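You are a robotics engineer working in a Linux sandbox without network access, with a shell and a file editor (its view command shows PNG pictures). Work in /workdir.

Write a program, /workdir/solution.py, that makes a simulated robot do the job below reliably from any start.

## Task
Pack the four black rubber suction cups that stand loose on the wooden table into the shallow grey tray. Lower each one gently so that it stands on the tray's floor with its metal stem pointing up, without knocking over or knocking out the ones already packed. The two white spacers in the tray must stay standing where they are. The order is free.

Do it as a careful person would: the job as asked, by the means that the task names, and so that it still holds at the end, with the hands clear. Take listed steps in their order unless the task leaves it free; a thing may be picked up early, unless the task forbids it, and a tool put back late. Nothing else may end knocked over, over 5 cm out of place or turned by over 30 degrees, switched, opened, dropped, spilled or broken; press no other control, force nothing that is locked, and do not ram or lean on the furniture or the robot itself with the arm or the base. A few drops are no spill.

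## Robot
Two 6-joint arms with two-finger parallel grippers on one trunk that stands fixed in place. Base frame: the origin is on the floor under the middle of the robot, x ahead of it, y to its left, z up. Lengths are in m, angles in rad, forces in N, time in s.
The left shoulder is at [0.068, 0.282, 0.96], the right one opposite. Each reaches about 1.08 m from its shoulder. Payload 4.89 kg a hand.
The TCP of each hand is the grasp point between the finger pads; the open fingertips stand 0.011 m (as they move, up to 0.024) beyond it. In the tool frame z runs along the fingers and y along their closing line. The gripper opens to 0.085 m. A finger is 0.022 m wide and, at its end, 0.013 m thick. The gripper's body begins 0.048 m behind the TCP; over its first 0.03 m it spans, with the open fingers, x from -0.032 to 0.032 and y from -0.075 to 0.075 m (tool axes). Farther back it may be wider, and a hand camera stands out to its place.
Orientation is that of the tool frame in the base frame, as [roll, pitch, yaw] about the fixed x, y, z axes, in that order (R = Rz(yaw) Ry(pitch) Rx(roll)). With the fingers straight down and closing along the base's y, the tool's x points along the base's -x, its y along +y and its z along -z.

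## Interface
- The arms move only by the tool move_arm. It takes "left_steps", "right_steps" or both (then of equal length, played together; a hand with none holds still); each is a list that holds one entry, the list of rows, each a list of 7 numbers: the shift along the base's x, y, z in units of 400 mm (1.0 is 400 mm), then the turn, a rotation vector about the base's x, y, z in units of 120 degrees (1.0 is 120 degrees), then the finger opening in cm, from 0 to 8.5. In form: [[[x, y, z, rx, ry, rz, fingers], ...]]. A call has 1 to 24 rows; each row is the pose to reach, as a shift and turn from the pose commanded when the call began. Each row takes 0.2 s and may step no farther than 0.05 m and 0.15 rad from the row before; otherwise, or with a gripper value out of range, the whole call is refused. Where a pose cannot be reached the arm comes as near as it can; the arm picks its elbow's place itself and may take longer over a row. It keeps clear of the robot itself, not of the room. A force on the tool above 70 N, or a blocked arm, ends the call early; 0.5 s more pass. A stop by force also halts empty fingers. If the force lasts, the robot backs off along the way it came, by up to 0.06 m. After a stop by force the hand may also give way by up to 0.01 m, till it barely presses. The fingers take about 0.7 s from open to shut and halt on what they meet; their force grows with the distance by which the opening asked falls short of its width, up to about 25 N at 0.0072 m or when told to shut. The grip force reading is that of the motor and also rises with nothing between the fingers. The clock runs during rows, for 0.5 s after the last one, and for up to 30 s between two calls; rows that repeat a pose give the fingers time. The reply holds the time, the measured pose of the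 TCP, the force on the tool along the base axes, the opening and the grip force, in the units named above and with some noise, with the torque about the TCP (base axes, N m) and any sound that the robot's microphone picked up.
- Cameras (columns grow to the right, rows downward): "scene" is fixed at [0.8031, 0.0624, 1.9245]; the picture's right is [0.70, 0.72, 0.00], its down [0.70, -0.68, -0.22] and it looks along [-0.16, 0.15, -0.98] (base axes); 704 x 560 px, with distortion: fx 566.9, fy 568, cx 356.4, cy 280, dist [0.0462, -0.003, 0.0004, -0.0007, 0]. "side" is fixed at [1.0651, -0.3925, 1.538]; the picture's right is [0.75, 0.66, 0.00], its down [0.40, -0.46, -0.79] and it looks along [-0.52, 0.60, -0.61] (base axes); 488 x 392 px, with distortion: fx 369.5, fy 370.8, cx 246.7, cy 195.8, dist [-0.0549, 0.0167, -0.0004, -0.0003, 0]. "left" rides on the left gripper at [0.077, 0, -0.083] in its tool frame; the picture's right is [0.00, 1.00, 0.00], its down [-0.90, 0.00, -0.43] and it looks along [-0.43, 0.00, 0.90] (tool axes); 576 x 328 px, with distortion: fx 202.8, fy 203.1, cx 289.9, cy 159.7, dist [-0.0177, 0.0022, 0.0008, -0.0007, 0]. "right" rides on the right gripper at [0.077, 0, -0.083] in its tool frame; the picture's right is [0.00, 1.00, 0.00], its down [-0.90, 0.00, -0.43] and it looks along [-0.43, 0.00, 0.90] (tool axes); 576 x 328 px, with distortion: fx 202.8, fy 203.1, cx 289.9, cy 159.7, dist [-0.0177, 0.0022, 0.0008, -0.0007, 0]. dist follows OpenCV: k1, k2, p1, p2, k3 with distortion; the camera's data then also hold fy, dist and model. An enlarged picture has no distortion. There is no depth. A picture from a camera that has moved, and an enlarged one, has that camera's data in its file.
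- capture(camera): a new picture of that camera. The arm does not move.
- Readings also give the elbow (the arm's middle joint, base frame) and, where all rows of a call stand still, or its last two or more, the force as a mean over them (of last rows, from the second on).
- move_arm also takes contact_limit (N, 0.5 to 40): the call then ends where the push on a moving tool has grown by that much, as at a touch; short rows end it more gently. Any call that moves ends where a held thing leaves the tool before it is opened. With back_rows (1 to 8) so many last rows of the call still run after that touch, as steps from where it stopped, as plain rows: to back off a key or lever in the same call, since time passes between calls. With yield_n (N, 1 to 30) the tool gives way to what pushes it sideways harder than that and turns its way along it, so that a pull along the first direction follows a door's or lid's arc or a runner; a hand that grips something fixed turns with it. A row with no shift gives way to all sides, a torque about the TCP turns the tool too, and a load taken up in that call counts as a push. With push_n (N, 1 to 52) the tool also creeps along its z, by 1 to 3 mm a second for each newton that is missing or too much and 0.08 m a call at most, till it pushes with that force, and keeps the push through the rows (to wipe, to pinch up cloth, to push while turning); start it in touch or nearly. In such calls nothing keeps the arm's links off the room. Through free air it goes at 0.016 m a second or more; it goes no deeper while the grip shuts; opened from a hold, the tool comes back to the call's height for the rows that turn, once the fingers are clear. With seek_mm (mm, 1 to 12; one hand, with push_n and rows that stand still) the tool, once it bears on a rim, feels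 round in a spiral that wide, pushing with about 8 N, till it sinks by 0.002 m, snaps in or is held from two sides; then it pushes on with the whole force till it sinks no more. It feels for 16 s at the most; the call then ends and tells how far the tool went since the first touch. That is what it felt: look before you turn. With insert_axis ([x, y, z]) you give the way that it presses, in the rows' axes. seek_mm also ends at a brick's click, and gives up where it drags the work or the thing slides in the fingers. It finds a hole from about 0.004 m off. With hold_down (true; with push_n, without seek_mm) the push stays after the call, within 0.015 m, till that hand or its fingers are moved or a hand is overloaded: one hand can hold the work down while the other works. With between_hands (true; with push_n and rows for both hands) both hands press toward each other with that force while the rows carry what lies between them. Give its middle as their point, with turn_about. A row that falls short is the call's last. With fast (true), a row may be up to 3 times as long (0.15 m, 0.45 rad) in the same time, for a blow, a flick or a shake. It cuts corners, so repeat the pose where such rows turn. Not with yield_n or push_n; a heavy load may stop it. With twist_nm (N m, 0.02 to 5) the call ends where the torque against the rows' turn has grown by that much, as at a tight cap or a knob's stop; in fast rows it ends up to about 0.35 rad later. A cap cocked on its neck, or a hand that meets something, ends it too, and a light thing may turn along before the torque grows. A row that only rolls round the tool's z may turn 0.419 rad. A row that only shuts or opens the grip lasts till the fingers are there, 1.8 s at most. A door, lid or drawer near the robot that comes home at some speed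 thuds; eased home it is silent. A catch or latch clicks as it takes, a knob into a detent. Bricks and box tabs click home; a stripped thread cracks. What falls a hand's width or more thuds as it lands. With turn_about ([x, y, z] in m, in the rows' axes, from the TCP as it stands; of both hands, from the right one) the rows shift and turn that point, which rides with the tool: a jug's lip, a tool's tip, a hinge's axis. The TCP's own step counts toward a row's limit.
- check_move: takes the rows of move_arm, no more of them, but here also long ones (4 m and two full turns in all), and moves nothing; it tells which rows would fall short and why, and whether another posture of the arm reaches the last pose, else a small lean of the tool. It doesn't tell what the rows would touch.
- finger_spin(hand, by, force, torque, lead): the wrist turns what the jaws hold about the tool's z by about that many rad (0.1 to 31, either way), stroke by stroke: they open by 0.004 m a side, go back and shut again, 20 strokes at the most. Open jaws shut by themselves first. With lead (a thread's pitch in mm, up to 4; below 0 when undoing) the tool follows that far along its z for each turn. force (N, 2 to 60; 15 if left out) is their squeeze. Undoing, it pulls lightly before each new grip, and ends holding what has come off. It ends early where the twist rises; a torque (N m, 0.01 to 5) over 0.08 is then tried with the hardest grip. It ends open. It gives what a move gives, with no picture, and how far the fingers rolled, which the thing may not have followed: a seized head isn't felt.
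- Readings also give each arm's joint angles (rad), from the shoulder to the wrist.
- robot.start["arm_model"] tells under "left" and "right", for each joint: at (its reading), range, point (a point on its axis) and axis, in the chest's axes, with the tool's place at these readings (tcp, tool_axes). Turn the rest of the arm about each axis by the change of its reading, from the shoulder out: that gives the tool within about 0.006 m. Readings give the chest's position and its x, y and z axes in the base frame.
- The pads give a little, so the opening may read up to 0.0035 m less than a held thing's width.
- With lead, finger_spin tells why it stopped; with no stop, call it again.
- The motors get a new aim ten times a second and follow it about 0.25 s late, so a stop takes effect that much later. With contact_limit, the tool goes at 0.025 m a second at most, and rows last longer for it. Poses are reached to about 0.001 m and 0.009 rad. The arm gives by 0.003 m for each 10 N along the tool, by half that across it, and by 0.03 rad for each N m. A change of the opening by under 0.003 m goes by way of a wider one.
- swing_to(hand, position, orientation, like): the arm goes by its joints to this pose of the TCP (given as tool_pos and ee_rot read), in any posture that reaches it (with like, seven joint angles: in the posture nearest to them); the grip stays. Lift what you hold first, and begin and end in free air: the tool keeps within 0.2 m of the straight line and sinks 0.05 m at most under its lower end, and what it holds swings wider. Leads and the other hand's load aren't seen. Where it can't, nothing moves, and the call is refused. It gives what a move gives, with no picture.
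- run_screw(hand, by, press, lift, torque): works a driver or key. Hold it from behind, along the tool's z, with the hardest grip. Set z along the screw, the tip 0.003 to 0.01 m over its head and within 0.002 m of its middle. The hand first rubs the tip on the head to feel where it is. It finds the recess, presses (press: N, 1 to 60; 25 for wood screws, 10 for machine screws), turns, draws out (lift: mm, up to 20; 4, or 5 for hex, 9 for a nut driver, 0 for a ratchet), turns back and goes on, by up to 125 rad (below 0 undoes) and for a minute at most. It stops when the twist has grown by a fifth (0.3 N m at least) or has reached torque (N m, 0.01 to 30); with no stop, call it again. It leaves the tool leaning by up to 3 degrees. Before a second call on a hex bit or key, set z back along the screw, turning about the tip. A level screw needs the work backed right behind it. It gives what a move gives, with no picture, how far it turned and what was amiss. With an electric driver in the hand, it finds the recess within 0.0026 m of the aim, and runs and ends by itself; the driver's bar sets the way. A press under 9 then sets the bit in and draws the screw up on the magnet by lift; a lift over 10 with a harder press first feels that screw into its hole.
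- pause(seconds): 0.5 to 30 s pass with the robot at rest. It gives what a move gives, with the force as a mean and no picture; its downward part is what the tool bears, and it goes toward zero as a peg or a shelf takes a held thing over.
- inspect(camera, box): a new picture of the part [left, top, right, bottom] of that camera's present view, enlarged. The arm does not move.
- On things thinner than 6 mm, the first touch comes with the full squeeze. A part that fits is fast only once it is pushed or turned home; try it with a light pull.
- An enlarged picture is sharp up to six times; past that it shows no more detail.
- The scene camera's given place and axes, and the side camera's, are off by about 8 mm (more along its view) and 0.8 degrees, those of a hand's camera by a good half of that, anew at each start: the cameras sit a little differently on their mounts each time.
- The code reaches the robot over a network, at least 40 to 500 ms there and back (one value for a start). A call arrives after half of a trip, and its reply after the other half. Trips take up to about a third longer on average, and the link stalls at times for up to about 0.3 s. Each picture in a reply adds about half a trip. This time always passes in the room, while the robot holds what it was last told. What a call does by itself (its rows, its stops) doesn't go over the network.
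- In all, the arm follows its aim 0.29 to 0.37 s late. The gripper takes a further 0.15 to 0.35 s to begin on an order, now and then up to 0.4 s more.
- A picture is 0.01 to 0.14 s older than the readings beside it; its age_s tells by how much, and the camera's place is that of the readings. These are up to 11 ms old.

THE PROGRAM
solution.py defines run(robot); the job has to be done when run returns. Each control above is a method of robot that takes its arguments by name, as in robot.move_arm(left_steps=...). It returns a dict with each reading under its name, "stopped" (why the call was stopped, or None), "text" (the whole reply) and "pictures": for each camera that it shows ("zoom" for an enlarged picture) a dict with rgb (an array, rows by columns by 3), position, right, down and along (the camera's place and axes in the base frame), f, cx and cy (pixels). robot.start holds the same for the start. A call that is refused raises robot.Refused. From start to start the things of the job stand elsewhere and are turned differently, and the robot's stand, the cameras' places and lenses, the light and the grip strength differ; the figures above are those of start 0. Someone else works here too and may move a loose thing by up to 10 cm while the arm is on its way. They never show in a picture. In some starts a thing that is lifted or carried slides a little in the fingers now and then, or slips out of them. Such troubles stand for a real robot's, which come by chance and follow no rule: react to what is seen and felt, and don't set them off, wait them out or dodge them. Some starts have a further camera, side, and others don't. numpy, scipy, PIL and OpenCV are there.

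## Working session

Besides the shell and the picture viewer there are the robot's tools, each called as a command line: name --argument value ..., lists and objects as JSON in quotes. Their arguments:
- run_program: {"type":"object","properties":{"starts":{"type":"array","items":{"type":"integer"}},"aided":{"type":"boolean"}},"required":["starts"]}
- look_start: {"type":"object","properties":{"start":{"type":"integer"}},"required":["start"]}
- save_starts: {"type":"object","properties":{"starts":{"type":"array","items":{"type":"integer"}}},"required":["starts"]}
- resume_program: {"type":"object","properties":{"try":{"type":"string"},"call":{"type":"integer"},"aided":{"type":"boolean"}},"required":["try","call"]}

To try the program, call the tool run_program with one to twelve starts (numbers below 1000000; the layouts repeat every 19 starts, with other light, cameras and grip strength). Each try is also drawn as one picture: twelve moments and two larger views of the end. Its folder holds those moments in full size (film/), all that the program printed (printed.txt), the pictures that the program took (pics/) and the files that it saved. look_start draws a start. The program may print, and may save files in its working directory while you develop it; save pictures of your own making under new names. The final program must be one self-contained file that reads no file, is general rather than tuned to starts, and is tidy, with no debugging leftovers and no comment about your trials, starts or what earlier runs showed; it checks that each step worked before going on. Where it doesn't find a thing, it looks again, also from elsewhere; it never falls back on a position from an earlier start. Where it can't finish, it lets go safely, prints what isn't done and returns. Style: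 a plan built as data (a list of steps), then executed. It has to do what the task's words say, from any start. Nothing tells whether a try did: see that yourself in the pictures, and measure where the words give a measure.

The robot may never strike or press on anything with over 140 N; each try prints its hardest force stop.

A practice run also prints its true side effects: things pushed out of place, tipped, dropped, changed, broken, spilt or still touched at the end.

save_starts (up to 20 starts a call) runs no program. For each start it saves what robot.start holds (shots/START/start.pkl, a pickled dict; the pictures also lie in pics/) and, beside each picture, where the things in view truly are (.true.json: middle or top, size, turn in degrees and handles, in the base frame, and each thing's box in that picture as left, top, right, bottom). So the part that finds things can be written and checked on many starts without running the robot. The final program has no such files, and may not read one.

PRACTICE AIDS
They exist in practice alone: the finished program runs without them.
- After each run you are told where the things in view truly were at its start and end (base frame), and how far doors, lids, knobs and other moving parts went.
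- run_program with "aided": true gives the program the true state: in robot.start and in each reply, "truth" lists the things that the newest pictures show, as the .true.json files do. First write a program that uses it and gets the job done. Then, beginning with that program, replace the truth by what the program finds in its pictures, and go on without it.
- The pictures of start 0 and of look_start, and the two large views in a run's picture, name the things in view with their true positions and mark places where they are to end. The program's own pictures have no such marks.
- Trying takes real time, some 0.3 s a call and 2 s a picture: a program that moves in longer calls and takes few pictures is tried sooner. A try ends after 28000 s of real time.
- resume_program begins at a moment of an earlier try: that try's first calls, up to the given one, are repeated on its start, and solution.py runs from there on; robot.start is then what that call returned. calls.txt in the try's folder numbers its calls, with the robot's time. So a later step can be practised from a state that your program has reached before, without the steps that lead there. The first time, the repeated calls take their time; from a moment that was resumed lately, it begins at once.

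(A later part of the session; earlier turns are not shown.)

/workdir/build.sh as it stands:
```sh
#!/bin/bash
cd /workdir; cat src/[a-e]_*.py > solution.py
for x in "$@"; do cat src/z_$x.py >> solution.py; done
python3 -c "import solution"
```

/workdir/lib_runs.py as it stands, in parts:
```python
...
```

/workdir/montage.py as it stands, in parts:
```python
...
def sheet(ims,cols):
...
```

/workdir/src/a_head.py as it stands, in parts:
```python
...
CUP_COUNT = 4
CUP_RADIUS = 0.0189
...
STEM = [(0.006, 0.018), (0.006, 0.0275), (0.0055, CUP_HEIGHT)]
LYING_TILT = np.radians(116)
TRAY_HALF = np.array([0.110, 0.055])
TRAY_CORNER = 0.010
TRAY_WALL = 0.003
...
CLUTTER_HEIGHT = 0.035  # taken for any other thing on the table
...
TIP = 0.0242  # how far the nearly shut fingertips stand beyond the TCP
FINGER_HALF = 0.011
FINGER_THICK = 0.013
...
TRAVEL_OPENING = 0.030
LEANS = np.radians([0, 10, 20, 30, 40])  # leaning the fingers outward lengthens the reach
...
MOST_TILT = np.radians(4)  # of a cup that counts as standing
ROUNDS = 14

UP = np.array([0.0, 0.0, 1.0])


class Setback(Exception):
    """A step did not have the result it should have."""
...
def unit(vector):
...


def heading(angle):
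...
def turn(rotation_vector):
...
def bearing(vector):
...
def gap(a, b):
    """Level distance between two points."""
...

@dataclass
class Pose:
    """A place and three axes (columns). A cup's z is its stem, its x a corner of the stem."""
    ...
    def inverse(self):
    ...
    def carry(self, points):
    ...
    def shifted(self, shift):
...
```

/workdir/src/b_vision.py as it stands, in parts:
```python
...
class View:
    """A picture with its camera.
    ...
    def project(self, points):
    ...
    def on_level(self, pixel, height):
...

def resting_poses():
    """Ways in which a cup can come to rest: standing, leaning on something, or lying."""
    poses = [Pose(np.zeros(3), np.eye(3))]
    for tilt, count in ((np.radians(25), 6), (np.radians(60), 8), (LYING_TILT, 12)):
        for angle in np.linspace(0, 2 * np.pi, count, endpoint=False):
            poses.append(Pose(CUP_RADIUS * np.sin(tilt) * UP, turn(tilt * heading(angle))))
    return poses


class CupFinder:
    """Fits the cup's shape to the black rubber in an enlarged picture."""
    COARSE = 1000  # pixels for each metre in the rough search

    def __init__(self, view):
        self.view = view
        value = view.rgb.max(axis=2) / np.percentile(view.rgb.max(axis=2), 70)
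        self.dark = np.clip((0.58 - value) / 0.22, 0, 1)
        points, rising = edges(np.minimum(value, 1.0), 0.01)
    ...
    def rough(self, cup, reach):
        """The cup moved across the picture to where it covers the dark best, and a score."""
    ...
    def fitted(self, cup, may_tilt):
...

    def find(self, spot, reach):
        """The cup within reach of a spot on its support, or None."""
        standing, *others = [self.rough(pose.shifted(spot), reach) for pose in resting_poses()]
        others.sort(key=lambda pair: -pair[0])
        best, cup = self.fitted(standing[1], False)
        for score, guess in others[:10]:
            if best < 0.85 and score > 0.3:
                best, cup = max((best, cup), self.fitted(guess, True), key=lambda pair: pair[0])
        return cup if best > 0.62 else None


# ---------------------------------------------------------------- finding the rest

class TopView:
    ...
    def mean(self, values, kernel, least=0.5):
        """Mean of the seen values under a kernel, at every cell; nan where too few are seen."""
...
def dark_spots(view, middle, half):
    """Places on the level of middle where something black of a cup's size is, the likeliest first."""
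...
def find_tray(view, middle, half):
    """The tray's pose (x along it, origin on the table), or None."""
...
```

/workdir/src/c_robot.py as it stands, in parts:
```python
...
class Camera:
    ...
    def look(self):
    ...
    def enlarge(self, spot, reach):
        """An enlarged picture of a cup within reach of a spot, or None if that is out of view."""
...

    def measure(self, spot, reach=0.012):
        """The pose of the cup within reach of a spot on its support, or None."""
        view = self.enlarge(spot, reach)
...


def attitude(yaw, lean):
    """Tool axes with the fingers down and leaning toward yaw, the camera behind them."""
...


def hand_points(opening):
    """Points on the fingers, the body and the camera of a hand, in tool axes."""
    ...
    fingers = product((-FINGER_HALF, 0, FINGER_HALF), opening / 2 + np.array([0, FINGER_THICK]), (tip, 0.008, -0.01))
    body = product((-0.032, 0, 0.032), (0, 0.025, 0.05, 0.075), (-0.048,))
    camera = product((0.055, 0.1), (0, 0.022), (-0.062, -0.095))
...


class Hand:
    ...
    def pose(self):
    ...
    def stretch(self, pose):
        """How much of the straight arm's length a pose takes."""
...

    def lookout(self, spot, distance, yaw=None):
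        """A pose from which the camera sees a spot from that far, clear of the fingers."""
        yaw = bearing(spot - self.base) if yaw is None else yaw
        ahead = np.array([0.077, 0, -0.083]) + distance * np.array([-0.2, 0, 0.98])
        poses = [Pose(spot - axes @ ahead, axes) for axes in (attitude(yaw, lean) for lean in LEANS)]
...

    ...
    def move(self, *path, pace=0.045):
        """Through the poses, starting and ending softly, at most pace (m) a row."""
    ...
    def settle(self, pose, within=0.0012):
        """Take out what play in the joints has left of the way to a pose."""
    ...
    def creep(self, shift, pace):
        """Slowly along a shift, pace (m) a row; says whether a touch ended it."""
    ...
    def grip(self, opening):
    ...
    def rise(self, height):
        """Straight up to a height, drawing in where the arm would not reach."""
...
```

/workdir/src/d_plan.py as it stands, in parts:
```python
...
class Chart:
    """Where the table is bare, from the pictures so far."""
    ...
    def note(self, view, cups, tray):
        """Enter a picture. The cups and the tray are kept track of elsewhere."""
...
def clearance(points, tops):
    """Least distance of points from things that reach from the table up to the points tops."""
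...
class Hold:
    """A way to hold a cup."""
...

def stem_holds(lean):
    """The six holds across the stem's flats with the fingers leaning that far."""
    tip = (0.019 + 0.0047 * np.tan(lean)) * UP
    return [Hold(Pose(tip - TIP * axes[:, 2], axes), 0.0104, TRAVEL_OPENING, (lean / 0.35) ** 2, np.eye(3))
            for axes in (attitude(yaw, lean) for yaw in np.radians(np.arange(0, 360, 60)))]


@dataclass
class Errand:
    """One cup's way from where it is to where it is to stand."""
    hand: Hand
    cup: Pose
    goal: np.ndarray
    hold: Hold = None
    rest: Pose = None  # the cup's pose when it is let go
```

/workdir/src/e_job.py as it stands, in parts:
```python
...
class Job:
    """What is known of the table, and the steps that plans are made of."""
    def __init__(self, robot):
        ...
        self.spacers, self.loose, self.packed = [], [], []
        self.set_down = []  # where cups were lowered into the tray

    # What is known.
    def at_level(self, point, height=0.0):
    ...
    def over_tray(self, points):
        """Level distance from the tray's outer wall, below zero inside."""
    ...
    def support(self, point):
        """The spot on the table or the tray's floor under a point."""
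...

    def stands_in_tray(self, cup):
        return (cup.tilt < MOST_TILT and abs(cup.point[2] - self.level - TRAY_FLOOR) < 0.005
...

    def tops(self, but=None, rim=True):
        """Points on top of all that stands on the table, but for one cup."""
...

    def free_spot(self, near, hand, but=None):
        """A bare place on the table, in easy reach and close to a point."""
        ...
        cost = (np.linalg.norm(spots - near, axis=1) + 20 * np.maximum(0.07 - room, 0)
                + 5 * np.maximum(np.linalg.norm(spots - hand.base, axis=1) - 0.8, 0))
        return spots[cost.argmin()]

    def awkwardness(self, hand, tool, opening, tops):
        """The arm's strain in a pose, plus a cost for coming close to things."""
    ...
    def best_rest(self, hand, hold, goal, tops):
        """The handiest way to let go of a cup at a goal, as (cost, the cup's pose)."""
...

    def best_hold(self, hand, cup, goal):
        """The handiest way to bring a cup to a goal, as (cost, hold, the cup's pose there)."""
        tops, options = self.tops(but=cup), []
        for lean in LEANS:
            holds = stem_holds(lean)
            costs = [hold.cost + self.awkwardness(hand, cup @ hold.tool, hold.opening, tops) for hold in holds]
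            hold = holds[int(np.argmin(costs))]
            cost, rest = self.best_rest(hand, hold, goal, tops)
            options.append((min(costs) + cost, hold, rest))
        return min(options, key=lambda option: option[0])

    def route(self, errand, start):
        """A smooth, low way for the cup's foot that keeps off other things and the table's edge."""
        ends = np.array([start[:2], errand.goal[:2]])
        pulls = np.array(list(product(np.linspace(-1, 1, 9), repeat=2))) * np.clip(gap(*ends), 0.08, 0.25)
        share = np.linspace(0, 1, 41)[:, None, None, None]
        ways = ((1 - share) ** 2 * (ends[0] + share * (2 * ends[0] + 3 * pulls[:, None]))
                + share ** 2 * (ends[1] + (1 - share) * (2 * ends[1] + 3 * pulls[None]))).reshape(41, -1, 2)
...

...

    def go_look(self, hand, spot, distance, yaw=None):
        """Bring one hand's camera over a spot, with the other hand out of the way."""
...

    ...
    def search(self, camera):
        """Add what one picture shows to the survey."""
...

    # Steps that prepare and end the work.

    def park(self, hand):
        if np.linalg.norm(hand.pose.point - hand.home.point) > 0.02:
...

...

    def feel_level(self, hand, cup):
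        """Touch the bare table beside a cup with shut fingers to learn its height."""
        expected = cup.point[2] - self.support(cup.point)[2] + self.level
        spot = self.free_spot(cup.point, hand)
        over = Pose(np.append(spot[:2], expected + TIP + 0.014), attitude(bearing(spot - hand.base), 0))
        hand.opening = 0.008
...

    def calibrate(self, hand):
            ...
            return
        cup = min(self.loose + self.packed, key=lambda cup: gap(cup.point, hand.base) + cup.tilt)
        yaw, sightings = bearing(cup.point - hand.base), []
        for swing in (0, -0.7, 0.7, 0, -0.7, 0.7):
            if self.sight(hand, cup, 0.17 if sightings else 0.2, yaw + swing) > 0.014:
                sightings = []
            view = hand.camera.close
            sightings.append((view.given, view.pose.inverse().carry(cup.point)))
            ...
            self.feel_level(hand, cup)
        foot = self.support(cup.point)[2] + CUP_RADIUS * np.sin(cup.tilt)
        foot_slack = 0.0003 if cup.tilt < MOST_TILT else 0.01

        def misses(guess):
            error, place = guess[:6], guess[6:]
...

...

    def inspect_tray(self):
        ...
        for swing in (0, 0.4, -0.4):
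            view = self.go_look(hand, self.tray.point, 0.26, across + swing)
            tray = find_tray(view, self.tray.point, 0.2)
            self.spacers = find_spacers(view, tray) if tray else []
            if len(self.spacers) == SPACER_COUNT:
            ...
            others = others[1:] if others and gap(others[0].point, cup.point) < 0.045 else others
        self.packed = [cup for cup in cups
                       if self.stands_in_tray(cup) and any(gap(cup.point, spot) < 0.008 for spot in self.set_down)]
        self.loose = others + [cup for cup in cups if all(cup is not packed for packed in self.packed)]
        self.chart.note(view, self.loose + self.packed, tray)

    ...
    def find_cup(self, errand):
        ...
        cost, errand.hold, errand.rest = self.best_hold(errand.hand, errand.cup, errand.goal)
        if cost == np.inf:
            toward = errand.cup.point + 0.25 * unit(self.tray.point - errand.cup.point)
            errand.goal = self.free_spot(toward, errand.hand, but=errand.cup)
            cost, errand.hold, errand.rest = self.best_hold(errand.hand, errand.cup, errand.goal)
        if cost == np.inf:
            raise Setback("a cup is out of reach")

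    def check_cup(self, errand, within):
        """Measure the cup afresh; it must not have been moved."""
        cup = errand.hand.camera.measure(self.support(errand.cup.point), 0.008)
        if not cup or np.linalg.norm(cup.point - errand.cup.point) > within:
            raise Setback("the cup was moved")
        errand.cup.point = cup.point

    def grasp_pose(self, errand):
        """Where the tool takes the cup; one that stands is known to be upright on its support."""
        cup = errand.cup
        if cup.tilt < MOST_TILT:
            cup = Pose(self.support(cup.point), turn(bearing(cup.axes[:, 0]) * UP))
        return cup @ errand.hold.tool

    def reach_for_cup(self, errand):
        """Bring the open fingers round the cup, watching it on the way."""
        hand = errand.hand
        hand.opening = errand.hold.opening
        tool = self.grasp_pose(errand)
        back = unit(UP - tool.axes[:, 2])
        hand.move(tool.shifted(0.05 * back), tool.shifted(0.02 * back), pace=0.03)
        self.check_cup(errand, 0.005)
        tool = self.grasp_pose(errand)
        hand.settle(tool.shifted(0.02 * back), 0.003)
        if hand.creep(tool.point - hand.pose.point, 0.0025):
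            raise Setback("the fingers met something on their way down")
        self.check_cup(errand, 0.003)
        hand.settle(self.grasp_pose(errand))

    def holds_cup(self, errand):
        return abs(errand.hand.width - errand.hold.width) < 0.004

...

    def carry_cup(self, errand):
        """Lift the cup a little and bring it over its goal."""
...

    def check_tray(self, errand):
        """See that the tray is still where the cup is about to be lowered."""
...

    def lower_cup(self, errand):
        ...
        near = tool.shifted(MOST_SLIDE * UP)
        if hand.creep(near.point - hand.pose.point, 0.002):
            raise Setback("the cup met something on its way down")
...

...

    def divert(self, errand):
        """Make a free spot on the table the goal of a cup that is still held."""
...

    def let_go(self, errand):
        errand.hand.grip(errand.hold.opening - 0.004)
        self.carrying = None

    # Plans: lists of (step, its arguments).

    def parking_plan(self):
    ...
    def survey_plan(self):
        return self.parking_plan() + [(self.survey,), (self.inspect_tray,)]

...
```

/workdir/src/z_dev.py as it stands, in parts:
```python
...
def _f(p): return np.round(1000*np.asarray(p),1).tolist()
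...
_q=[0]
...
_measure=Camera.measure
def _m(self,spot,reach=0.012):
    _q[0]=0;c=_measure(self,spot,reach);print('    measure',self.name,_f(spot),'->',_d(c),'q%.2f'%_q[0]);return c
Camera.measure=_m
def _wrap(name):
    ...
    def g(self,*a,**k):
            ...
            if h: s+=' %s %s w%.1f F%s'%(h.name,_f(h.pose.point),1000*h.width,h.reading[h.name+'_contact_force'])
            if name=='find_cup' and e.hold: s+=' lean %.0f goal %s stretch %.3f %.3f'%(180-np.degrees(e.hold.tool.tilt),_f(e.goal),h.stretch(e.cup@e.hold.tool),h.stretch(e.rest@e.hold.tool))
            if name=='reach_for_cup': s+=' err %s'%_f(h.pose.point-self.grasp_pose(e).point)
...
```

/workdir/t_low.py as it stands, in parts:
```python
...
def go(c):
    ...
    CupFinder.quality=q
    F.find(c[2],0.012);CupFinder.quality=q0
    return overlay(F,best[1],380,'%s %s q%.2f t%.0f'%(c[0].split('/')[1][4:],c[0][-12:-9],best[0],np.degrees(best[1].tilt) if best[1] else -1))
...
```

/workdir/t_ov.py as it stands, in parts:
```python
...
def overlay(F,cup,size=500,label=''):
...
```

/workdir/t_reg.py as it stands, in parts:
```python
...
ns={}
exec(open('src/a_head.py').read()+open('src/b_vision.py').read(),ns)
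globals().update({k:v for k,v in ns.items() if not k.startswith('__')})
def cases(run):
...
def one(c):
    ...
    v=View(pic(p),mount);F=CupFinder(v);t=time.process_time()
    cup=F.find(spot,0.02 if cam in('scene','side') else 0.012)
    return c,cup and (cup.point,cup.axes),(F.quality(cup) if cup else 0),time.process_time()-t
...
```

View /workdir/view/ov.png

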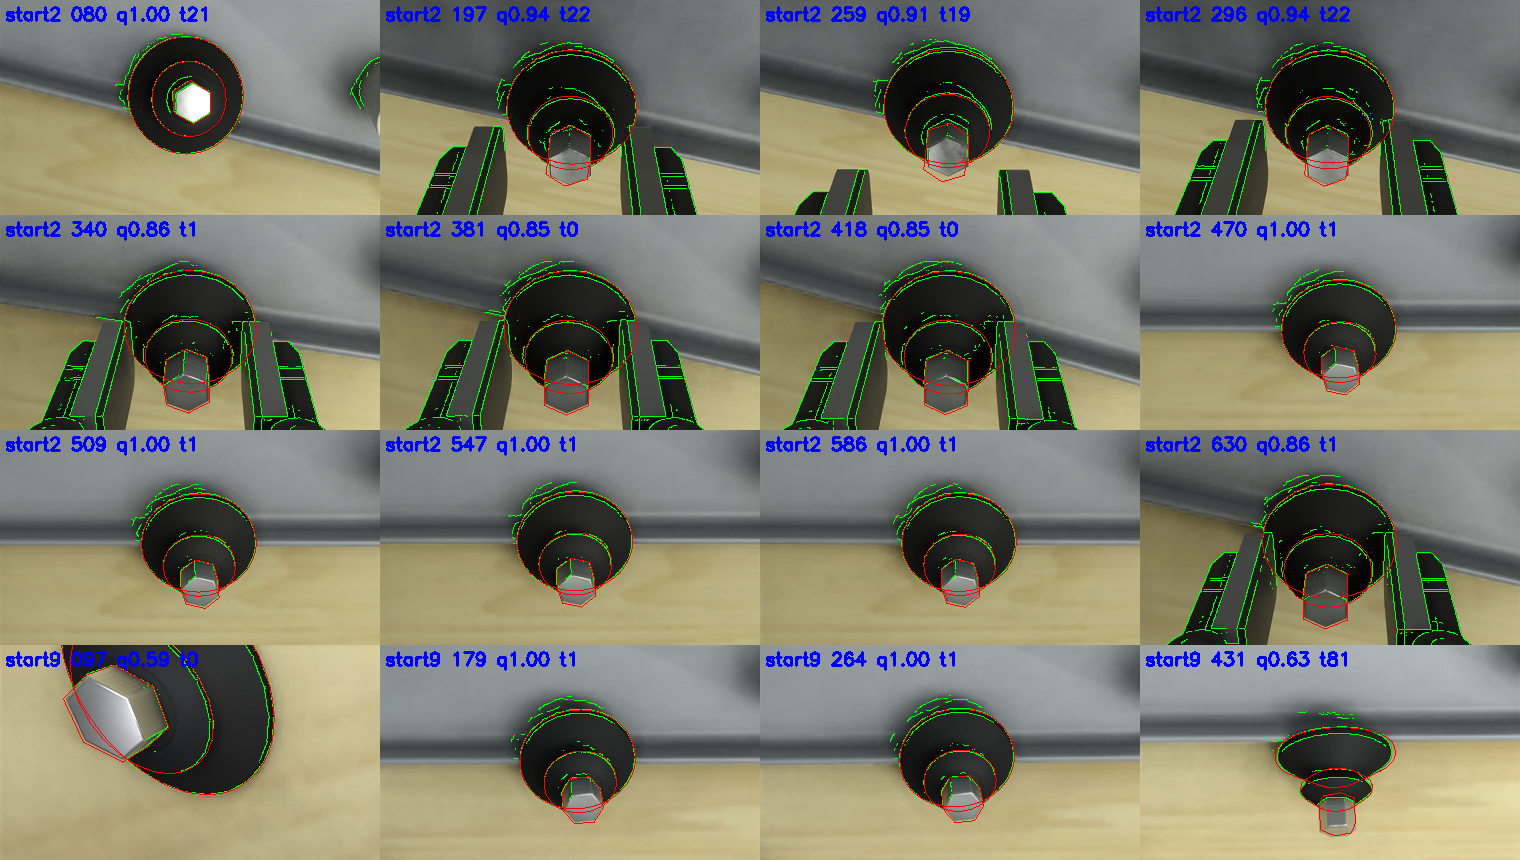

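```bash
cd /workdir && cat > t_one.py <<'EOF'
from t_ov import *
w=sys.argv[1];run=glob.glob('runs/*'+w.split(':')[0])[0]
c=[c for c in cases(run) if w.split(':')[1]+'_zoom' in c[0]][0];print(c[4])
F=CupFinder(View(pic(c[0]),c[3]))
hs=sorted([F.rough(p.shifted(c[2]),0.012) for p in resting_poses()],key=lambda p:-p[0]);ims=[]
for s,g in hs[:12]:
    q,cup=F.fitted(g,True)
    print('%.2f t%.0f az%.0f -> q%.2f t%.0f'%(s,np.degrees(g.tilt),np.degrees(bearing(g.axes[:,2])),q,np.degrees(cup.tilt)),np.round(1000*cup.point,1))
    ims+=[overlay(F,g,370,'%.2f t%.0f'%(s,np.degrees(g.tilt))),overlay(F,cup,370,'q%.2f t%.0f'%(q,np.degrees(cup.tilt)))]
cv2.imwrite('view/ov.png',sheet(ims[:16],4))
EOF
python3 t_one.py 007_start9:431
```

```text
measure left [811.6, 100.2, 920.1] -> None q0.47
0.72 t116 az-0 -> q0.29 t102 [805.5 101.6 937.6]
0.68 t60 az-0 -> q0.63 t81 [800.9 100.6 942.3]
0.67 t116 az-30 -> q0.25 t101 [804.6 101.4 938.3]
0.67 t116 az30 -> q0.15 t109 [796.4 100.  946.6]
0.66 t60 az-90 -> q0.37 t54 [807.  101.  933.3]
0.66 t60 az90 -> q0.24 t51 [807.9 102.  932.4]
0.64 t116 az60 -> q0.15 t124 [796.2 100.2 948.1]
0.64 t25 az-90 -> q0.24 t24 [809.3 100.2 933.2]
0.64 t25 az-30 -> q0.24 t28 [801.3  99.9 939.6]
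0.63 t116 az-60 -> q0.21 t119 [809.8 100.9 932.3]
0.63 t25 az30 -> q0.95 t30 [809.3 101.7 931.5]
0.61 t116 az180 -> q0.53 t96 [811.2 101.9 929.3]
```

View /workdir/view/ov.png

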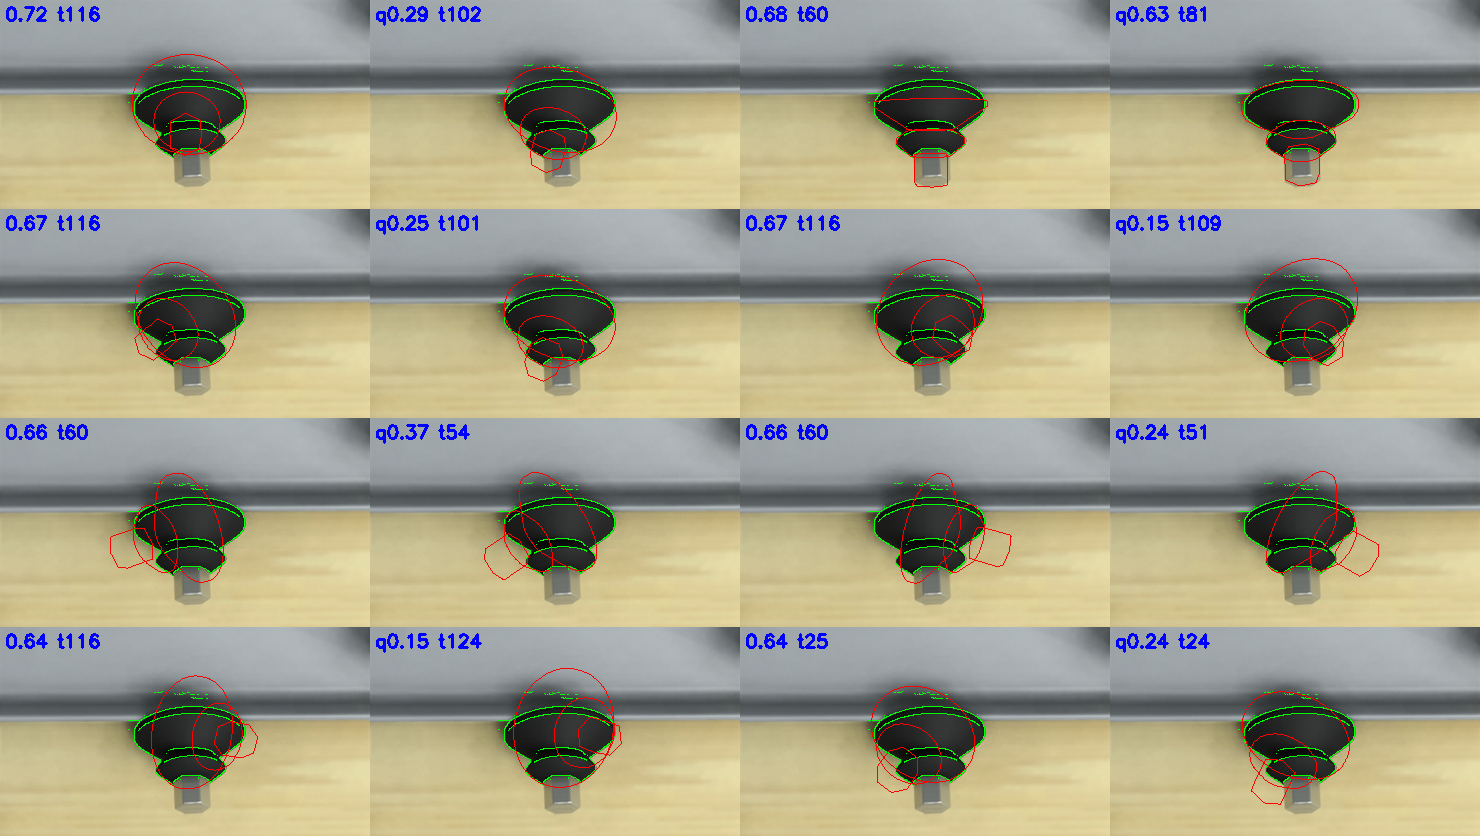

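```bash
cd /workdir && python3 - <<'EOF'
s=open('src/b_vision.py').read()
a=s.index('def resting_poses');b=s.index('class CupFinder')
s=s[:a]+'''def upset_poses():
    """Ways other than standing in which a cup can come to rest: leaning on something, or lying."""
    return [Pose(CUP_RADIUS * np.sin(tilt) * UP, turn(tilt * heading(angle)))
            for tilt, count in zip([*np.radians([20, 33, 55, 85]), LYING_TILT], (8, 14, 16, 16, 20))
            for angle in np.linspace(0, 2 * np.pi, count, endpoint=False)]


'''+s[b:]
a=s.index('    def find(self');b=s.index('# ---------------------------------------------------------------- finding the rest')
s=s[:a]+'''    def mirrored(self, cup):
        """The pose with nearly the same outline and the stem on the other side."""
        sight = unit(self.view.pose.point - cup.point)
        along = sight @ cup.axes[:, 2]
        return Pose(cup.point, turn(2 * np.arcsin(along) * unit(np.cross(sight, cup.axes[:, 2]))) @ cup.axes)

    def find(self, likeliest, spot, reach):
        """The cup within reach of a spot on its support, or None; one pose is tried first."""
        fits = [self.fitted(self.rough(likeliest, reach)[1], False)]

        def best():
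            return max(fits, key=lambda fit: fit[0])

        if best()[0] < GOOD_FIT:
            guesses = sorted((self.rough(pose.shifted(spot), reach) for pose in upset_poses()), key=lambda pair: -pair[0])
            for score, guess in guesses[:10]:
                if best()[0] < GOOD_FIT and score > 0.3:
                    fits.append(self.fitted(guess, True))
        if best()[1].tilt > MOST_TILT:
            fits.append(self.fitted(self.mirrored(best()[1]), True))
        return best()[1] if best()[0] > FAIR_FIT else None


'''+s[b:]
open('src/b_vision.py','w').write(s)
s=open('src/a_head.py').read()
s=s.replace("ROUNDS = 14\n","ROUNDS = 14\n\n# Qualities of a cup's fit to a picture: one that ends the search, and the least that counts.\nGOOD_FIT = 0.88\nFAIR_FIT = 0.68\n")
open('src/a_head.py','w').write(s)
EOF
sed -i 's/F.find(spot,/F.find(Pose(spot,np.eye(3)),spot,/' t_reg.py; sed -i 's/F.find(c\[2\],/F.find(Pose(c[2],np.eye(3)),c[2],/' t_low.py; sed -i 's/resting_poses/upset_poses/' t_one.py
cat > t_reg2.py <<'EOF'
from t_reg import *
# compare with the truth printed after forced drops
def truth_for(run):
    out=[];cur=None
    for l in open(run+'/trace.txt'):
        if l.startswith('DROP'):
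            m=re.search(r'\[\((\[.*?\]), (\d+)',l);cur=(np.array(eval(m.group(1)))/1000,int(m.group(2))) if m else None
        if l.startswith('take_cup clock'): cur=None
        if l.startswith('    measure'): out.append(cur)
    return out
cs=[];ts=[]
for r in sorted(sum([glob.glob(a) for a in sys.argv[1:]],[])):
    for c,t in zip(cases(r),truth_for(r)):
        if t and gap(c[2],t[0])<0.03: cs.append(c);ts.append(t)
with Pool(2) as P: res=P.map(one,cs)
E=[]
for ((p,cam,spot,mount,l),cup,q,t),(ctr,tilt) in zip(res,ts):
    cup=cup and Pose(*cup)
    e=1000*(cup.carry(0.014*UP)-ctr) if cup else None
    if cup and cam!='scene': E.append([*e,np.degrees(cup.tilt)-tilt])
    if not cup or abs(np.degrees(cup.tilt)-tilt)>3 or (cam!='scene' and np.abs(e).max()>2.5): print(p,cam,'true',tilt,'got',cup and round(np.degrees(cup.tilt),1),cup and np.round(e,1),round(q,2),round(t,1))
print(len(res),np.round(np.mean(E,0),1),np.round(np.std(E,0),1),np.percentile([r[2] for r in res],[0,5,25,50]),np.mean([r[3] for r in res]))
EOF
time python3 t_reg2.py 'runs/007*'
```

```text
runs/007_start2/pics/083_zoom.png right true 22 got 18.8 [ 0.9 -0.7  1.2] 0.97 0.3
runs/007_start2/pics/086_zoom.png right true 22 got 18.7 [ 0.7 -0.9  1.2] 0.96 0.3
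runs/007_start2/pics/163_zoom.png right true 33 got 29.9 [ 0.4 -0.2  1.6] 0.96 0.9
runs/007_start2/pics/222_zoom.png right true 23 got 19.5 [ 1.2 -1.6  0.9] 0.91 0.3
runs/007_start2/pics/257_zoom.png right true 23 got 19.7 [ 0.7 -1.5  1. ] 0.93 0.3
runs/007_start2/pics/259_zoom.png right true 23 got 19.3 [ 0.3 -0.8  2. ] 0.91 0.4
runs/007_start2/pics/275_zoom.png right true 23 got 19.2 [ 1.3 -1.5  1.2] 0.91 0.3
runs/007_start2/pics/291_zoom.png right true 23 got 19.8 [ 0.9 -1.4  0.8] 0.91 0.3
runs/007_start9/pics/324_zoom.png scene true 36 got 30.5 [ 4.4 -8.  -0.5] 1.0 0.7
runs/007_start9/pics/330_zoom.png left true 36 got 30.4 [ 0.5 -1.   1.2] 0.98 1.8
runs/007_start9/pics/333_zoom.png left true 36 got 31.5 [ 0.8 -0.8  1.5] 1.0 1.0
runs/007_start9/pics/335_zoom.png left true 36 got 31.4 [ 1.  -0.6  1.1] 1.0 0.8
runs/007_start9/pics/337_zoom.png left true 36 got 31.1 [ 1.1 -0.8  1.1] 1.0 0.7
runs/007_start9/pics/380_zoom.png left true 34 got 30.6 [ 0.1 -1.   1.5] 0.98 1.7
101 [ 0.1 -0.5  1.1 -1.5] [0.6 0.4 0.4 1.5] [0.85831552 0.913082   0.97560976 1.        ] 0.7498043487920792
real	0m43.788s
user	1m23.923s
sys	0m1.131s
```

```bash
cd /workdir && time python3 t_reg.py 'runs/00[56]*'
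```

```text
701
runs/005_start3/pics/035_zoom.png left None None 0 | was  None q0.00
runs/005_start4/pics/058_zoom.png left None None 0 | was  None q0.00
runs/006_start12/pics/033_zoom.png left None None 0 | was  None q0.00
runs/006_start18/pics/095_zoom.png left None None 0 | was  None q0.00
runs/006_start8/pics/008_zoom.png scene None None 0 | was  None q0.19
[0.89247803 0.93083055 0.96       0.99999124 1.        ] 0.17745602087161202
real	1m34.335s
user	2m56.709s
sys	0m7.080s
```

```bash
cd /workdir && cp -r src src_v1 && python3 - <<'EOF'
def sub(path,old,new):
    s=open(path).read();assert s.count(old)==1,(path,old,s.count(old));open(path,'w').write(s.replace(old,new))
def between(path,a,b,new):
    s=open(path).read();i=s.index(a);j=s.index(b,i) if b else len(s);open(path,'w').write(s[:i]+new+s[j:])
A,B,C,D,E=['src/%s.py'%n for n in 'a_head b_vision c_robot d_plan e_job'.split()]

between(C,'    def measure(self','def attitude','''    def measure(self, spot, reach=0.012, likeliest=None):
        """The pose of the cup within reach of a spot on its support, or None."""
        view = self.enlarge(spot, reach)
        return CupFinder(view).find(likeliest or Pose(spot, np.eye(3)), spot, reach) if view else None


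''')
between(C,'def hand_points','    body = product','''def fingertip(opening):
    """How far the fingertips stand beyond the TCP."""
    return TIP - 1.8 * opening ** 2


def hand_points(opening):
    """Points on the fingers, the body and the camera of a hand, in tool axes."""
    fingers = product((-FINGER_HALF, 0, FINGER_HALF), opening / 2 + np.array([0, FINGER_THICK]),
                      (fingertip(opening), 0.008, -0.01))
''')
sub(C,'''    def lookout(self, spot, distance, yaw=None):
        """A pose from which the camera sees a spot from that far, clear of the fingers."""
        yaw = bearing(spot - self.base) if yaw is None else yaw
''','''    def lookout(self, spot, distance, yaw):
        """A pose from which the camera sees a spot from that far, clear of the fingers."""
''')
between(D,'def stem_holds','@dataclass\nclass Errand','''def stem_holds(lean):
    """The six holds across the stem's flats with the fingers leaning that far."""
    tip = (0.019 + 0.0047 * np.tan(lean)) * UP
    return [Hold(Pose(tip - TIP * axes[:, 2], axes), STEM_WIDTH, TRAVEL_OPENING, (lean / 0.35) ** 2, np.eye(3))
            for axes in (attitude(yaw, lean) for yaw in np.radians(np.arange(0, 360, 60)))]


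def rim_holds(cup, lean, rest_tilt, cost):
    """The two holds across a fallen cup's rim with the hand leaning that far toward its stem.

    The rim sits near the corner of the pads that comes down as the cup is turned up.
    """
    yaw, width = bearing(cup.axes[:, 2]), 2 * CUP_RADIUS
    slant = turn((rest_tilt - cup.tilt) * heading(yaw + np.pi / 2)) @ cup.axes
    tools = [Pose(cup.point, attitude(yaw + np.pi, lean) @ turn(spin * UP)) for spin in (0, np.pi)]
    shift = tools[0].axes @ [0.005 * (rest_tilt < LYING_TILT), 0, 0.0045 - fingertip(width)]
    return [Hold(cup.inverse() @ tool.shifted(shift), width, width + 0.014, cost, slant) for tool in tools]


def ways_to_hold(cup, into_tray):
    """Groups of like holds. A fallen cup is stood up on the table, or laid where that can be done."""
    groups = [stem_holds(lean) for lean in LEANS]
    if cup.tilt > np.radians(45) and not into_tray:
        groups.append(rim_holds(cup, cup.tilt - np.radians(76), RIGHTING_TILT, 3))
        groups += [rim_holds(cup, lean, LYING_TILT, 15) for lean in np.radians([0, -20, 20])]
    return groups


''')
sub(A,"LYING_TILT = np.radians(116)\n","STEM_WIDTH = 0.0104  # across the flats\nLYING_TILT = np.radians(116)\nRIGHTING_TILT = np.radians(35)  # from which a cup sinks back onto its foot\n")

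sub(E,"        self.set_down = []  # where cups were lowered into the tray\n","        self.set_down = []  # where cups were lowered and let go\n        self.tried = []  # tool poses in which a cup was reached for\n")
between(E,'    def stands_in_tray','    def tops(','''    def stands(self, cup):
        """Whether a cup is upright on the table or the tray's floor."""
        return cup.tilt < MOST_TILT and abs(cup.point[2] - self.support(cup.point)[2]) < 0.005

    def is_packed(self, cup):
        return (self.stands(cup) and self.over_tray(cup.point) < 0.002 - TRAY_WALL - CUP_RADIUS
                and any(gap(cup.point, spot) < 0.008 for spot in self.set_down))

''')
sub(E,"hand.base, axis=1) - 0.8, 0))\n        return spots","hand.base, axis=1) - 0.72, 0))\n        return spots")
between(E,'    def best_hold','    def route(','''    def best_hold(self, hand, cup, goal):
        """The handiest way to bring a cup to a goal, as (cost, hold, the cup's pose there)."""
        tops, options = self.tops(but=cup), []

        def cost_of(hold):
            tool = cup @ hold.tool
            repeats = sum(gap(tool.point, old.point) < 0.004 and np.abs(tool.axes - old.axes).max() < 0.12
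                          for old in self.tried)
            return hold.cost + 2 * repeats + self.awkwardness(hand, tool, hold.opening, tops)

        for holds in ways_to_hold(cup, self.over_tray(goal) < 0):
            hold = min(holds, key=cost_of)
            cost, rest = self.best_rest(hand, hold, goal, tops)
            options.append((cost_of(hold) + cost, hold, rest))
        return min(options, key=lambda option: option[0])

''')
between(E,'    def go_look','    # Steps that prepare','''    def go_look(self, hand, spot, distance, yaw):
        """Bring one hand's camera over a spot, with the other hand out of the way."""
        for other in self.hands:
            if other is not hand:
                self.park(other)
        self.lift_clear(hand)
        hand.opening = TRAVEL_OPENING
        hand.move(hand.lookout(spot, distance, yaw))

    def sight(self, hand, near, distance=0.2, swing=0.0):
        """Measure the cup that is nearest to where one was last seen; says how far off it was."""
        aim = near.point
        for aside in (swing, swing / 2, 0.6, -0.6):
            self.go_look(hand, self.support(aim), distance, bearing(aim - hand.base) + aside)
            view = hand.camera.look()
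            spots = [spot for spot in dark_spots(view, self.at_level(near.point), 0.16)
                     if all(gap(spot, cup.point) > 0.02 for cup in self.packed + self.loose if cup is not near)]
            spots.sort(key=lambda spot: gap(spot, near.point))
            for spot in spots[:3]:
                cup = hand.camera.measure(self.support(spot))
                if cup:
                    moved = gap(cup.point, near.point)
                    near.point, near.axes = cup.point, cup.axes
                    self.chart.note(view, self.loose + self.packed, self.tray)
                    return moved
            aim, distance = spots[0] if spots else near.point, 0.22
        raise Setback("a cup is no longer where it was seen")

    def search(self, camera):
        """Add what one picture shows to the survey."""
        view, seen = camera.look(), []

        def is_new(spot):
            return (0.3 < min(gap(spot, hand.base) for hand in self.hands) < 1.15
                    and all(gap(spot, cup.point) > 0.036 for cup in self.loose + self.packed)
                    and not (self.tray and self.over_tray(spot) < 0.01))

        levels = self.ahead[2] + np.array([0, -0.15, -0.3, 0.15]) if self.level is None else [self.level]
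        for level in levels:
            for spot in filter(is_new, dark_spots(view, np.append(self.ahead[:2], level), Chart.HALF)):
                if len(self.loose + self.packed + seen) < CUP_COUNT:
                    seen += filter(None, [camera.measure(spot, 0.02)])
            if seen:
                break
        if self.level is None:
            if not seen:
                return
            self.level = float(np.median([cup.point[2] for cup in seen]))
        for cup in seen:
            height = self.level + CUP_RADIUS * np.sin(cup.tilt)
            self.loose.append(Pose(view.on_level(view.project(cup.point), height), cup.axes))
        self.tray = self.tray or find_tray(view, self.at_level(self.ahead), 0.7)
        self.chart = self.chart or Chart(self.at_level(self.ahead))
        self.chart.note(view, self.loose + self.packed, self.tray)

    def sweep(self, enough):
        """Search the table with the hands' cameras until enough is found."""
        for hand, (x, y) in product(self.hands, ((-0.05, 0.15), (0.17, 0.15), (0.17, 0.55), (-0.05, 0.55))):
            if not enough():
                spot = self.ahead + [x, y * np.sign(hand.base[1]), 0]
                self.go_look(hand, spot if self.level is None else self.at_level(spot), 0.32, 0)
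                self.search(hand.camera)
        return enough()

''')
between(E,'    def park(','    def feel_level','''    def lift_clear(self, hand):
        if self.level is not None:
            hand.rise(self.level + 0.09)

    def park(self, hand):
        if np.linalg.norm(hand.pose.point - hand.home.point) > 0.02:
            self.lift_clear(hand)
            hand.move(hand.home)

    def survey(self):
        """Find the tray and the cups with the fixed cameras, or failing that with the hands'."""
        self.chart, self.tray, self.loose, self.packed = None, None, [], []
        for camera in self.fixed:
            if not self.tray or len(self.loose) < CUP_COUNT:
                self.search(camera)
        if not self.sweep(lambda: self.tray and (self.loose or self.level_felt)):
            raise Setback("the tray or the cups cannot be seen")

    def seek_missing_cups(self):
        """If all cups that were seen are packed but some are missing, search with the hands."""
        if not self.sweep(lambda: self.loose or len(self.packed) >= CUP_COUNT):
            raise Setback("a cup cannot be found")

''')
between(E,'    def feel_level','        over = Pose','''    def feel_level(self, hand, cup):
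        """Touch the bare table beside a cup with shut fingers to learn its height."""
        expected = cup.point[2] - self.support(cup.point)[2] + self.level
        spot = self.free_spot(cup.point, hand)
''')
between(E,'        cup = min(self.loose + self.packed','            view = hand.camera.close','''        cup = min(self.loose + self.packed, key=lambda cup: gap(cup.point, hand.base) + cup.tilt)
        sightings = []
        for swing in (0, -0.7, 0.7, 0, -0.7, 0.7):
            if self.sight(hand, cup, 0.17 if sightings else 0.2, swing) > 0.014:
                sightings = []
''')
sub(E,'''        foot = self.support(cup.point)[2] + CUP_RADIUS * np.sin(cup.tilt)
        foot_slack = 0.0003 if cup.tilt < MOST_TILT else 0.01
''','''        foot = self.support(cup.point)[2] + CUP_RADIUS * np.sin(cup.tilt)
        off_rim = abs(self.over_tray(cup.point)) > 0.01
        foot_slack = 0.0003 if cup.tilt < MOST_TILT and off_rim else 0.01
''')
sub(E,'''            view = self.go_look(hand, self.tray.point, 0.26, across + swing)
''','''            self.go_look(hand, self.tray.point, 0.26, across + swing)
            view = hand.camera.look()
''')
sub(E,'''        self.packed = [cup for cup in cups
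                       if self.stands_in_tray(cup) and any(gap(cup.point, spot) < 0.008 for spot in self.set_down)]
        self.loose = others + [cup for cup in cups if all(cup is not packed for packed in self.packed)]
''','''        self.packed = [cup for cup in cups if self.is_packed(cup)]
        self.loose = others + [cup for cup in cups if not self.is_packed(cup)]
''')
between(E,'        if cost == np.inf:\n            toward','    def holds_cup','''        if cost == np.inf:
            errand.goal = self.free_spot((errand.cup.point + errand.goal) / 2, errand.hand, but=errand.cup)
            cost, errand.hold, errand.rest = self.best_hold(errand.hand, errand.cup, errand.goal)
        if cost == np.inf:
            raise Setback("a cup is out of reach")

    def check_cup(self, errand, within):
        """Measure the cup afresh; it must not have been moved."""
        cup = errand.hand.camera.measure(self.support(errand.cup.point), 0.008, errand.cup)
        if not cup or np.linalg.norm(cup.point - errand.cup.point) > within:
            raise Setback("the cup is not seen where it was")
        errand.cup.point = cup.point

    def grasp_pose(self, errand):
        """Where the tool takes the cup; one that stands is known to be level on its support."""
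        cup = errand.cup
        if self.stands(cup):
            cup = Pose(self.support(cup.point), turn(bearing(cup.axes[:, 0]) * UP))
        return cup @ errand.hold.tool

    def reach_for_cup(self, errand):
        """Bring the open fingers round the cup, watching it on the way."""
        hand, tool = errand.hand, self.grasp_pose(errand)
        self.tried.append(tool)
        hand.opening = errand.hold.opening
        back = unit(UP - tool.axes[:, 2])
        lowest = tool.carry(hand_points(hand.opening))[:, 2].min()
        standoff = back * max(self.level + CLUTTER_HEIGHT - lowest, 0.02) / back[2]
        hand.move(tool.shifted(standoff + 0.03 * back), tool.shifted(standoff), pace=0.03)
        self.check_cup(errand, 0.005)
        tool = self.grasp_pose(errand)
        hand.settle(tool.shifted(standoff), 0.003)
        if hand.creep(tool.point - hand.pose.point, 0.0025):
            raise Setback("the fingers met something on their way down")
        self.check_cup(errand, 0.003)
        hand.settle(self.grasp_pose(errand))

''')
between(E,'    def carry_cup','    def check_tray','''    def check_hold(self, errand):
        if not self.holds_cup(errand):
            raise Setback("the cup slipped out of the fingers")

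    def carry_cup(self, errand):
        """Lift the cup a little and bring it over its goal."""
        hand, tool = errand.hand, errand.hold.tool
        cup = hand.pose @ tool.inverse()
        way = self.route(errand, cup.point)
        turns = Slerp([0, 1], Rotation.from_matrix([cup.axes, errand.rest.axes]))(np.linspace(0, 1, len(way)))
        path = [Pose(point, axes) for point, axes in zip(way, turns.as_matrix())]
        path = [pose.shifted(CUP_RADIUS * np.sin(min(pose.tilt, np.pi / 2)) * UP) @ tool for pose in path]
        hand.move(path[0], pace=0.01)
        self.check_hold(errand)
        hand.move(*path[1:], pace=0.025)
        self.check_hold(errand)

''')
between(E,'        if hand.creep(near.point','    def divert','''        blocked = hand.creep(near.point - hand.pose.point, 0.002)
        self.check_hold(errand)
        if blocked:
            raise Setback("the cup met something on its way down")
        hand.settle(near, 0.002)
        touched = hand.creep(tool.point - 0.004 * UP - hand.pose.point, 0.0007)
        self.check_hold(errand)
        if not touched:
            raise Setback("the cup was not felt to stand")

    def let_go(self, errand):
        errand.hand.grip(errand.hold.opening - 0.004)
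        self.carrying = None

    def release_cup(self, errand):
        self.let_go(errand)
        self.set_down.append(errand.goal)
        errand.hand.rise(errand.hand.pose.point[2] + 0.05)

    def confirm_cup(self, errand):
        """See that the cup stands where it was put."""
        cup = errand.hand.camera.measure(errand.goal)
        if not cup or not self.stands(cup):
            raise Setback("the cup is not seen standing where it was put")
        errand.cup.point, errand.cup.axes = cup.point, cup.axes
        if self.is_packed(cup):
            self.packed.append(errand.cup)
            self.loose = [other for other in self.loose if other is not errand.cup]

''')
sub(E,'''
    def let_go(self, errand):
        errand.hand.grip(errand.hold.opening - 0.004)
        self.carrying = None

    # Plans''','''
    # Plans''')
sub(E,"[(self.survey,), (self.inspect_tray,)]","[(self.survey,), (self.inspect_tray,), (self.seek_missing_cups,)]")
sub('src/z_dev.py',"def _m(self,spot,reach=0.012):\n    _q[0]=0;c=_measure(self,spot,reach)","def _m(self,spot,*a):\n    _q[0]=0;c=_measure(self,spot,*a)")
sub('src/z_dev.py',"s+=' lean %.0f goal","s+=' w%.0f slant %.0f'%(1000*e.hold.width,np.degrees(e.rest.tilt))+' lean %.0f goal")
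EOF
cat > src/z_lay.py <<'EOF'

# ---- forced topples (practice only): let go of a cup turned far over
ROUNDS=30
_rng=np.random.default_rng()
_drops=[0]
DROPS=4
_carry=Job.carry_cup
def _truth(job,hand,tag):
    r=hand.robot.capture(camera=hand.name)
    t=r.get('truth') or []
    t=t.get('things',t) if isinstance(t,dict) else t
    p=hand.pose.point
    print('DROP',tag,[(_f(x['centre']),x['tilt'],x['foot_top_z']) for x in t if 'cup' in x['name'] and x['tilt']>0],[x['tilt'] for x in t if 'spacer' in x['name']])
def _c(self,e):
    hand=e.hand;tool=e.hold.tool
    if _drops[0]<DROPS and self.over_tray(e.goal)<0:
        _drops[0]+=1
        spot=self.free_spot(np.array([_rng.uniform(.6,.8),e.cup.point[1],self.level]),hand,but=e.cup)
        hand.rise(self.level+0.15)
        yaw=bearing(spot-hand.base)
        for k in range(200):
            sw=_rng.uniform(-1.5,1.5);az=_rng.uniform(0,2*np.pi)
            axes=turn(np.radians(72)*heading(az))@attitude(yaw+sw,0)@tool.axes.T
            axes=turn(np.radians(62)*unit(np.cross(UP,axes[:,2])))@turn(-Pose(0,axes).tilt*unit(np.cross(UP,axes[:,2])))@axes
            T=Pose(spot+0.022*UP,axes)@tool
            if T.carry(hand_points(0.04))[:,2].min()>self.level+0.012 and hand.stretch(T)<0.93 and clearance(T.carry(hand_points(0.04)),self.tops(but=e.cup))>0.02: break
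        else: return _carry(self,e)
        hand.move(T.shifted(0.1*UP),T)
        hand.grip(0.06);hand.rise(hand.pose.point[2]+0.1)
        _truth(self,hand,'lay')
        hand.grip(0)
        raise Setback('forced')
    _carry(self,e)
_c.__name__='carry_cup';Job.carry_cup=_c
EOF
./build.sh dev lay
```

```text
(no output)
```

run_program --starts '[4]' --aided true

```text
start 4: the program ran to its end; ended at 415 s after 202 calls; force stops 0; side effects: none; picture: runs/008_start4/film.png
truly, at the start (base frame, m): spare suction cup middle [0.742, 0.342, 0.934], turned 21.0 degrees; seal tray top [0.678, 0.05, 0.924], turned -90.0 degrees; spare suction cup middle [0.823, 0.373, 0.934], turned 29.0 degrees; spare suction cup middle [0.683, -0.141, 0.934], turned -3.0 degrees; spare suction cup middle [0.571, -0.243, 0.934], turned 79.0 degrees; white nylon spacer middle [0.703, 0.135, 0.936], turned -90.0 degrees; white nylon spacer middle [0.653, -0.035, 0.936], turned -90.0 degrees; brass thumb nut middle [0.658, -0.27, 0.928], turned -90.0 degrees; grey seal tray middle [0.678, 0.05, 0.927], turned -90.0 degrees
truly, at the end (base frame, m): spare suction cup middle [0.695, 0.069, 0.938], turned 1.0 degrees; seal tray top [0.678, 0.05, 0.924], turned -90.0 degrees; spare suction cup middle [0.659, 0.108, 0.938], turned -42.0 degrees; spare suction cup middle [0.696, -0.008, 0.938], turned 10.0 degrees; spare suction cup middle [0.659, 0.03, 0.938], turned 117.0 degrees; white nylon spacer middle [0.703, 0.135, 0.936], turned -90.0 degrees; white nylon spacer middle [0.653, -0.035, 0.936], turned -90.0 degrees; brass thumb nut middle [0.658, -0.27, 0.928], turned -90.0 degrees
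truly, parts that move: roller wheel turns from 0 (shut) to 360 (open) degrees: 0 at the start, 0 to 0 on the way, 0 at the end
DROP lay [] [0, 0]
carry_cup: forced
DROP lay [] [0, 0]
carry_cup: forced
carry_cup: the left hand fell short of its goal
DROP lay [] [0, 0]
carry_cup: forced
All four cups stand in the tray.
```

```bash
cd /workdir && grep -B3 -A6 "fell short" runs/008_start4/trace.txt | cut -c1-200; sed -i 's/np.radians(62)\*unit/np.radians(85)*unit/; s/spot+0.022\*UP/spot+0.055*UP/; s/>self.level+0.012 and/>self.level+0.02 and T.axes[2,0]>0.5 and T.axes[:,2]@heading(yaw)>0.3 and/; s/range(200)/range(2000)/' src/z_lay.py && ./build.sh dev lay
```

```text
    measure left [570.0, -243.6, 920.1] -> [569.9, -243.4, 921.2] t0.4 y50 q0.99
reach_for_cup clock 162.2 cpu 0.5 left [570.7, -242.9, 963.5] w29.9 F[-1.3, -1.0, 0.5] err [0.8, 0.5, 0.2]
take_cup clock 164.5 cpu 0.0 left [570.7, -242.9, 963.7] w10.8 F[-0.4, -0.4, -0.8]
carry_cup: the left hand fell short of its goal
divert clock 169.3 cpu 0.1 left [572.7, -216.4, 1065.6] w10.8 F[-0.4, 0.2, -0.2]
    route [[577, -206, 946], [590, -195, 946], [600, -185, 946], [607, -173, 946], [611, -151, 946], [613, -116, 946]] max z 0.946
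carry_cup clock 177.1 cpu 0.4 left [613.2, -115.7, 991.0] w10.8 F[0.9, -0.3, -0.3]
lower_cup clock 184.3 cpu 0.0 left [612.4, -117.1, 963.8] w10.8 F[-0.5, -0.2, 0.8] err [-0.2, -0.8, 0.1]
release_cup clock 188.4 cpu 0.0 left [613.5, -118.4, 1013.9] w26.6 F[-0.5, 0.4, -0.4]
    measure scene [615.9, -116.0, 920.1] -> [617.0, -112.6, 933.7] t0.6 y18 q1.00
```

run_program --starts '[4]' --aided true

```text
start 4: the program ran to its end; ended at 250 s after 125 calls; force stops 0; side effects: none; picture: runs/009_start4/film.png
truly, at the start (base frame, m): spare suction cup middle [0.742, 0.342, 0.934], turned 21.0 degrees; seal tray top [0.678, 0.05, 0.924], turned -90.0 degrees; spare suction cup middle [0.823, 0.373, 0.934], turned 29.0 degrees; spare suction cup middle [0.683, -0.141, 0.934], turned -3.0 degrees; spare suction cup middle [0.571, -0.243, 0.934], turned 79.0 degrees; white nylon spacer middle [0.703, 0.135, 0.936], turned -90.0 degrees; white nylon spacer middle [0.653, -0.035, 0.936], turned -90.0 degrees; brass thumb nut middle [0.658, -0.27, 0.928], turned -90.0 degrees; grey seal tray middle [0.678, 0.05, 0.927], turned -90.0 degrees
truly, at the end (base frame, m): spare suction cup middle [0.658, 0.107, 0.938], turned 18.0 degrees; seal tray top [0.678, 0.05, 0.924], turned -90.0 degrees; spare suction cup middle [0.696, 0.069, 0.938], turned 1.0 degrees; spare suction cup middle [0.697, -0.009, 0.938], turned 9.0 degrees; spare suction cup middle [0.659, 0.03, 0.938], turned 118.0 degrees; white nylon spacer middle [0.703, 0.135, 0.936], turned -90.0 degrees; white nylon spacer middle [0.653, -0.035, 0.936], turned -90.0 degrees; brass thumb nut middle [0.658, -0.27, 0.928], turned -90.0 degrees
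truly, parts that move: roller wheel turns from 0 (shut) to 360 (open) degrees: 0 at the start, 0 to 0 on the way, 0 at the end
reach_for_cup: the cup is not seen where it was
All four cups stand in the tray.
```

```bash
cd /workdir && sed -i 's/T.axes\[2,0\]>0.5 and T.axes\[:,2\]@heading(yaw)>0.3/T.axes[2,0]>-0.1 and T.axes[:,2]@heading(yaw)>0.5/; s/spot+0.055\*UP/spot+0.075*UP/; s/>self.level+0.02 and/>self.level+0.01 and/; s/hand.move(T.shifted(0.1\*UP),T)/hand.move(T.shifted(0.06*UP),T)/' src/z_lay.py && ./build.sh dev lay
```

```text
(no output)
```

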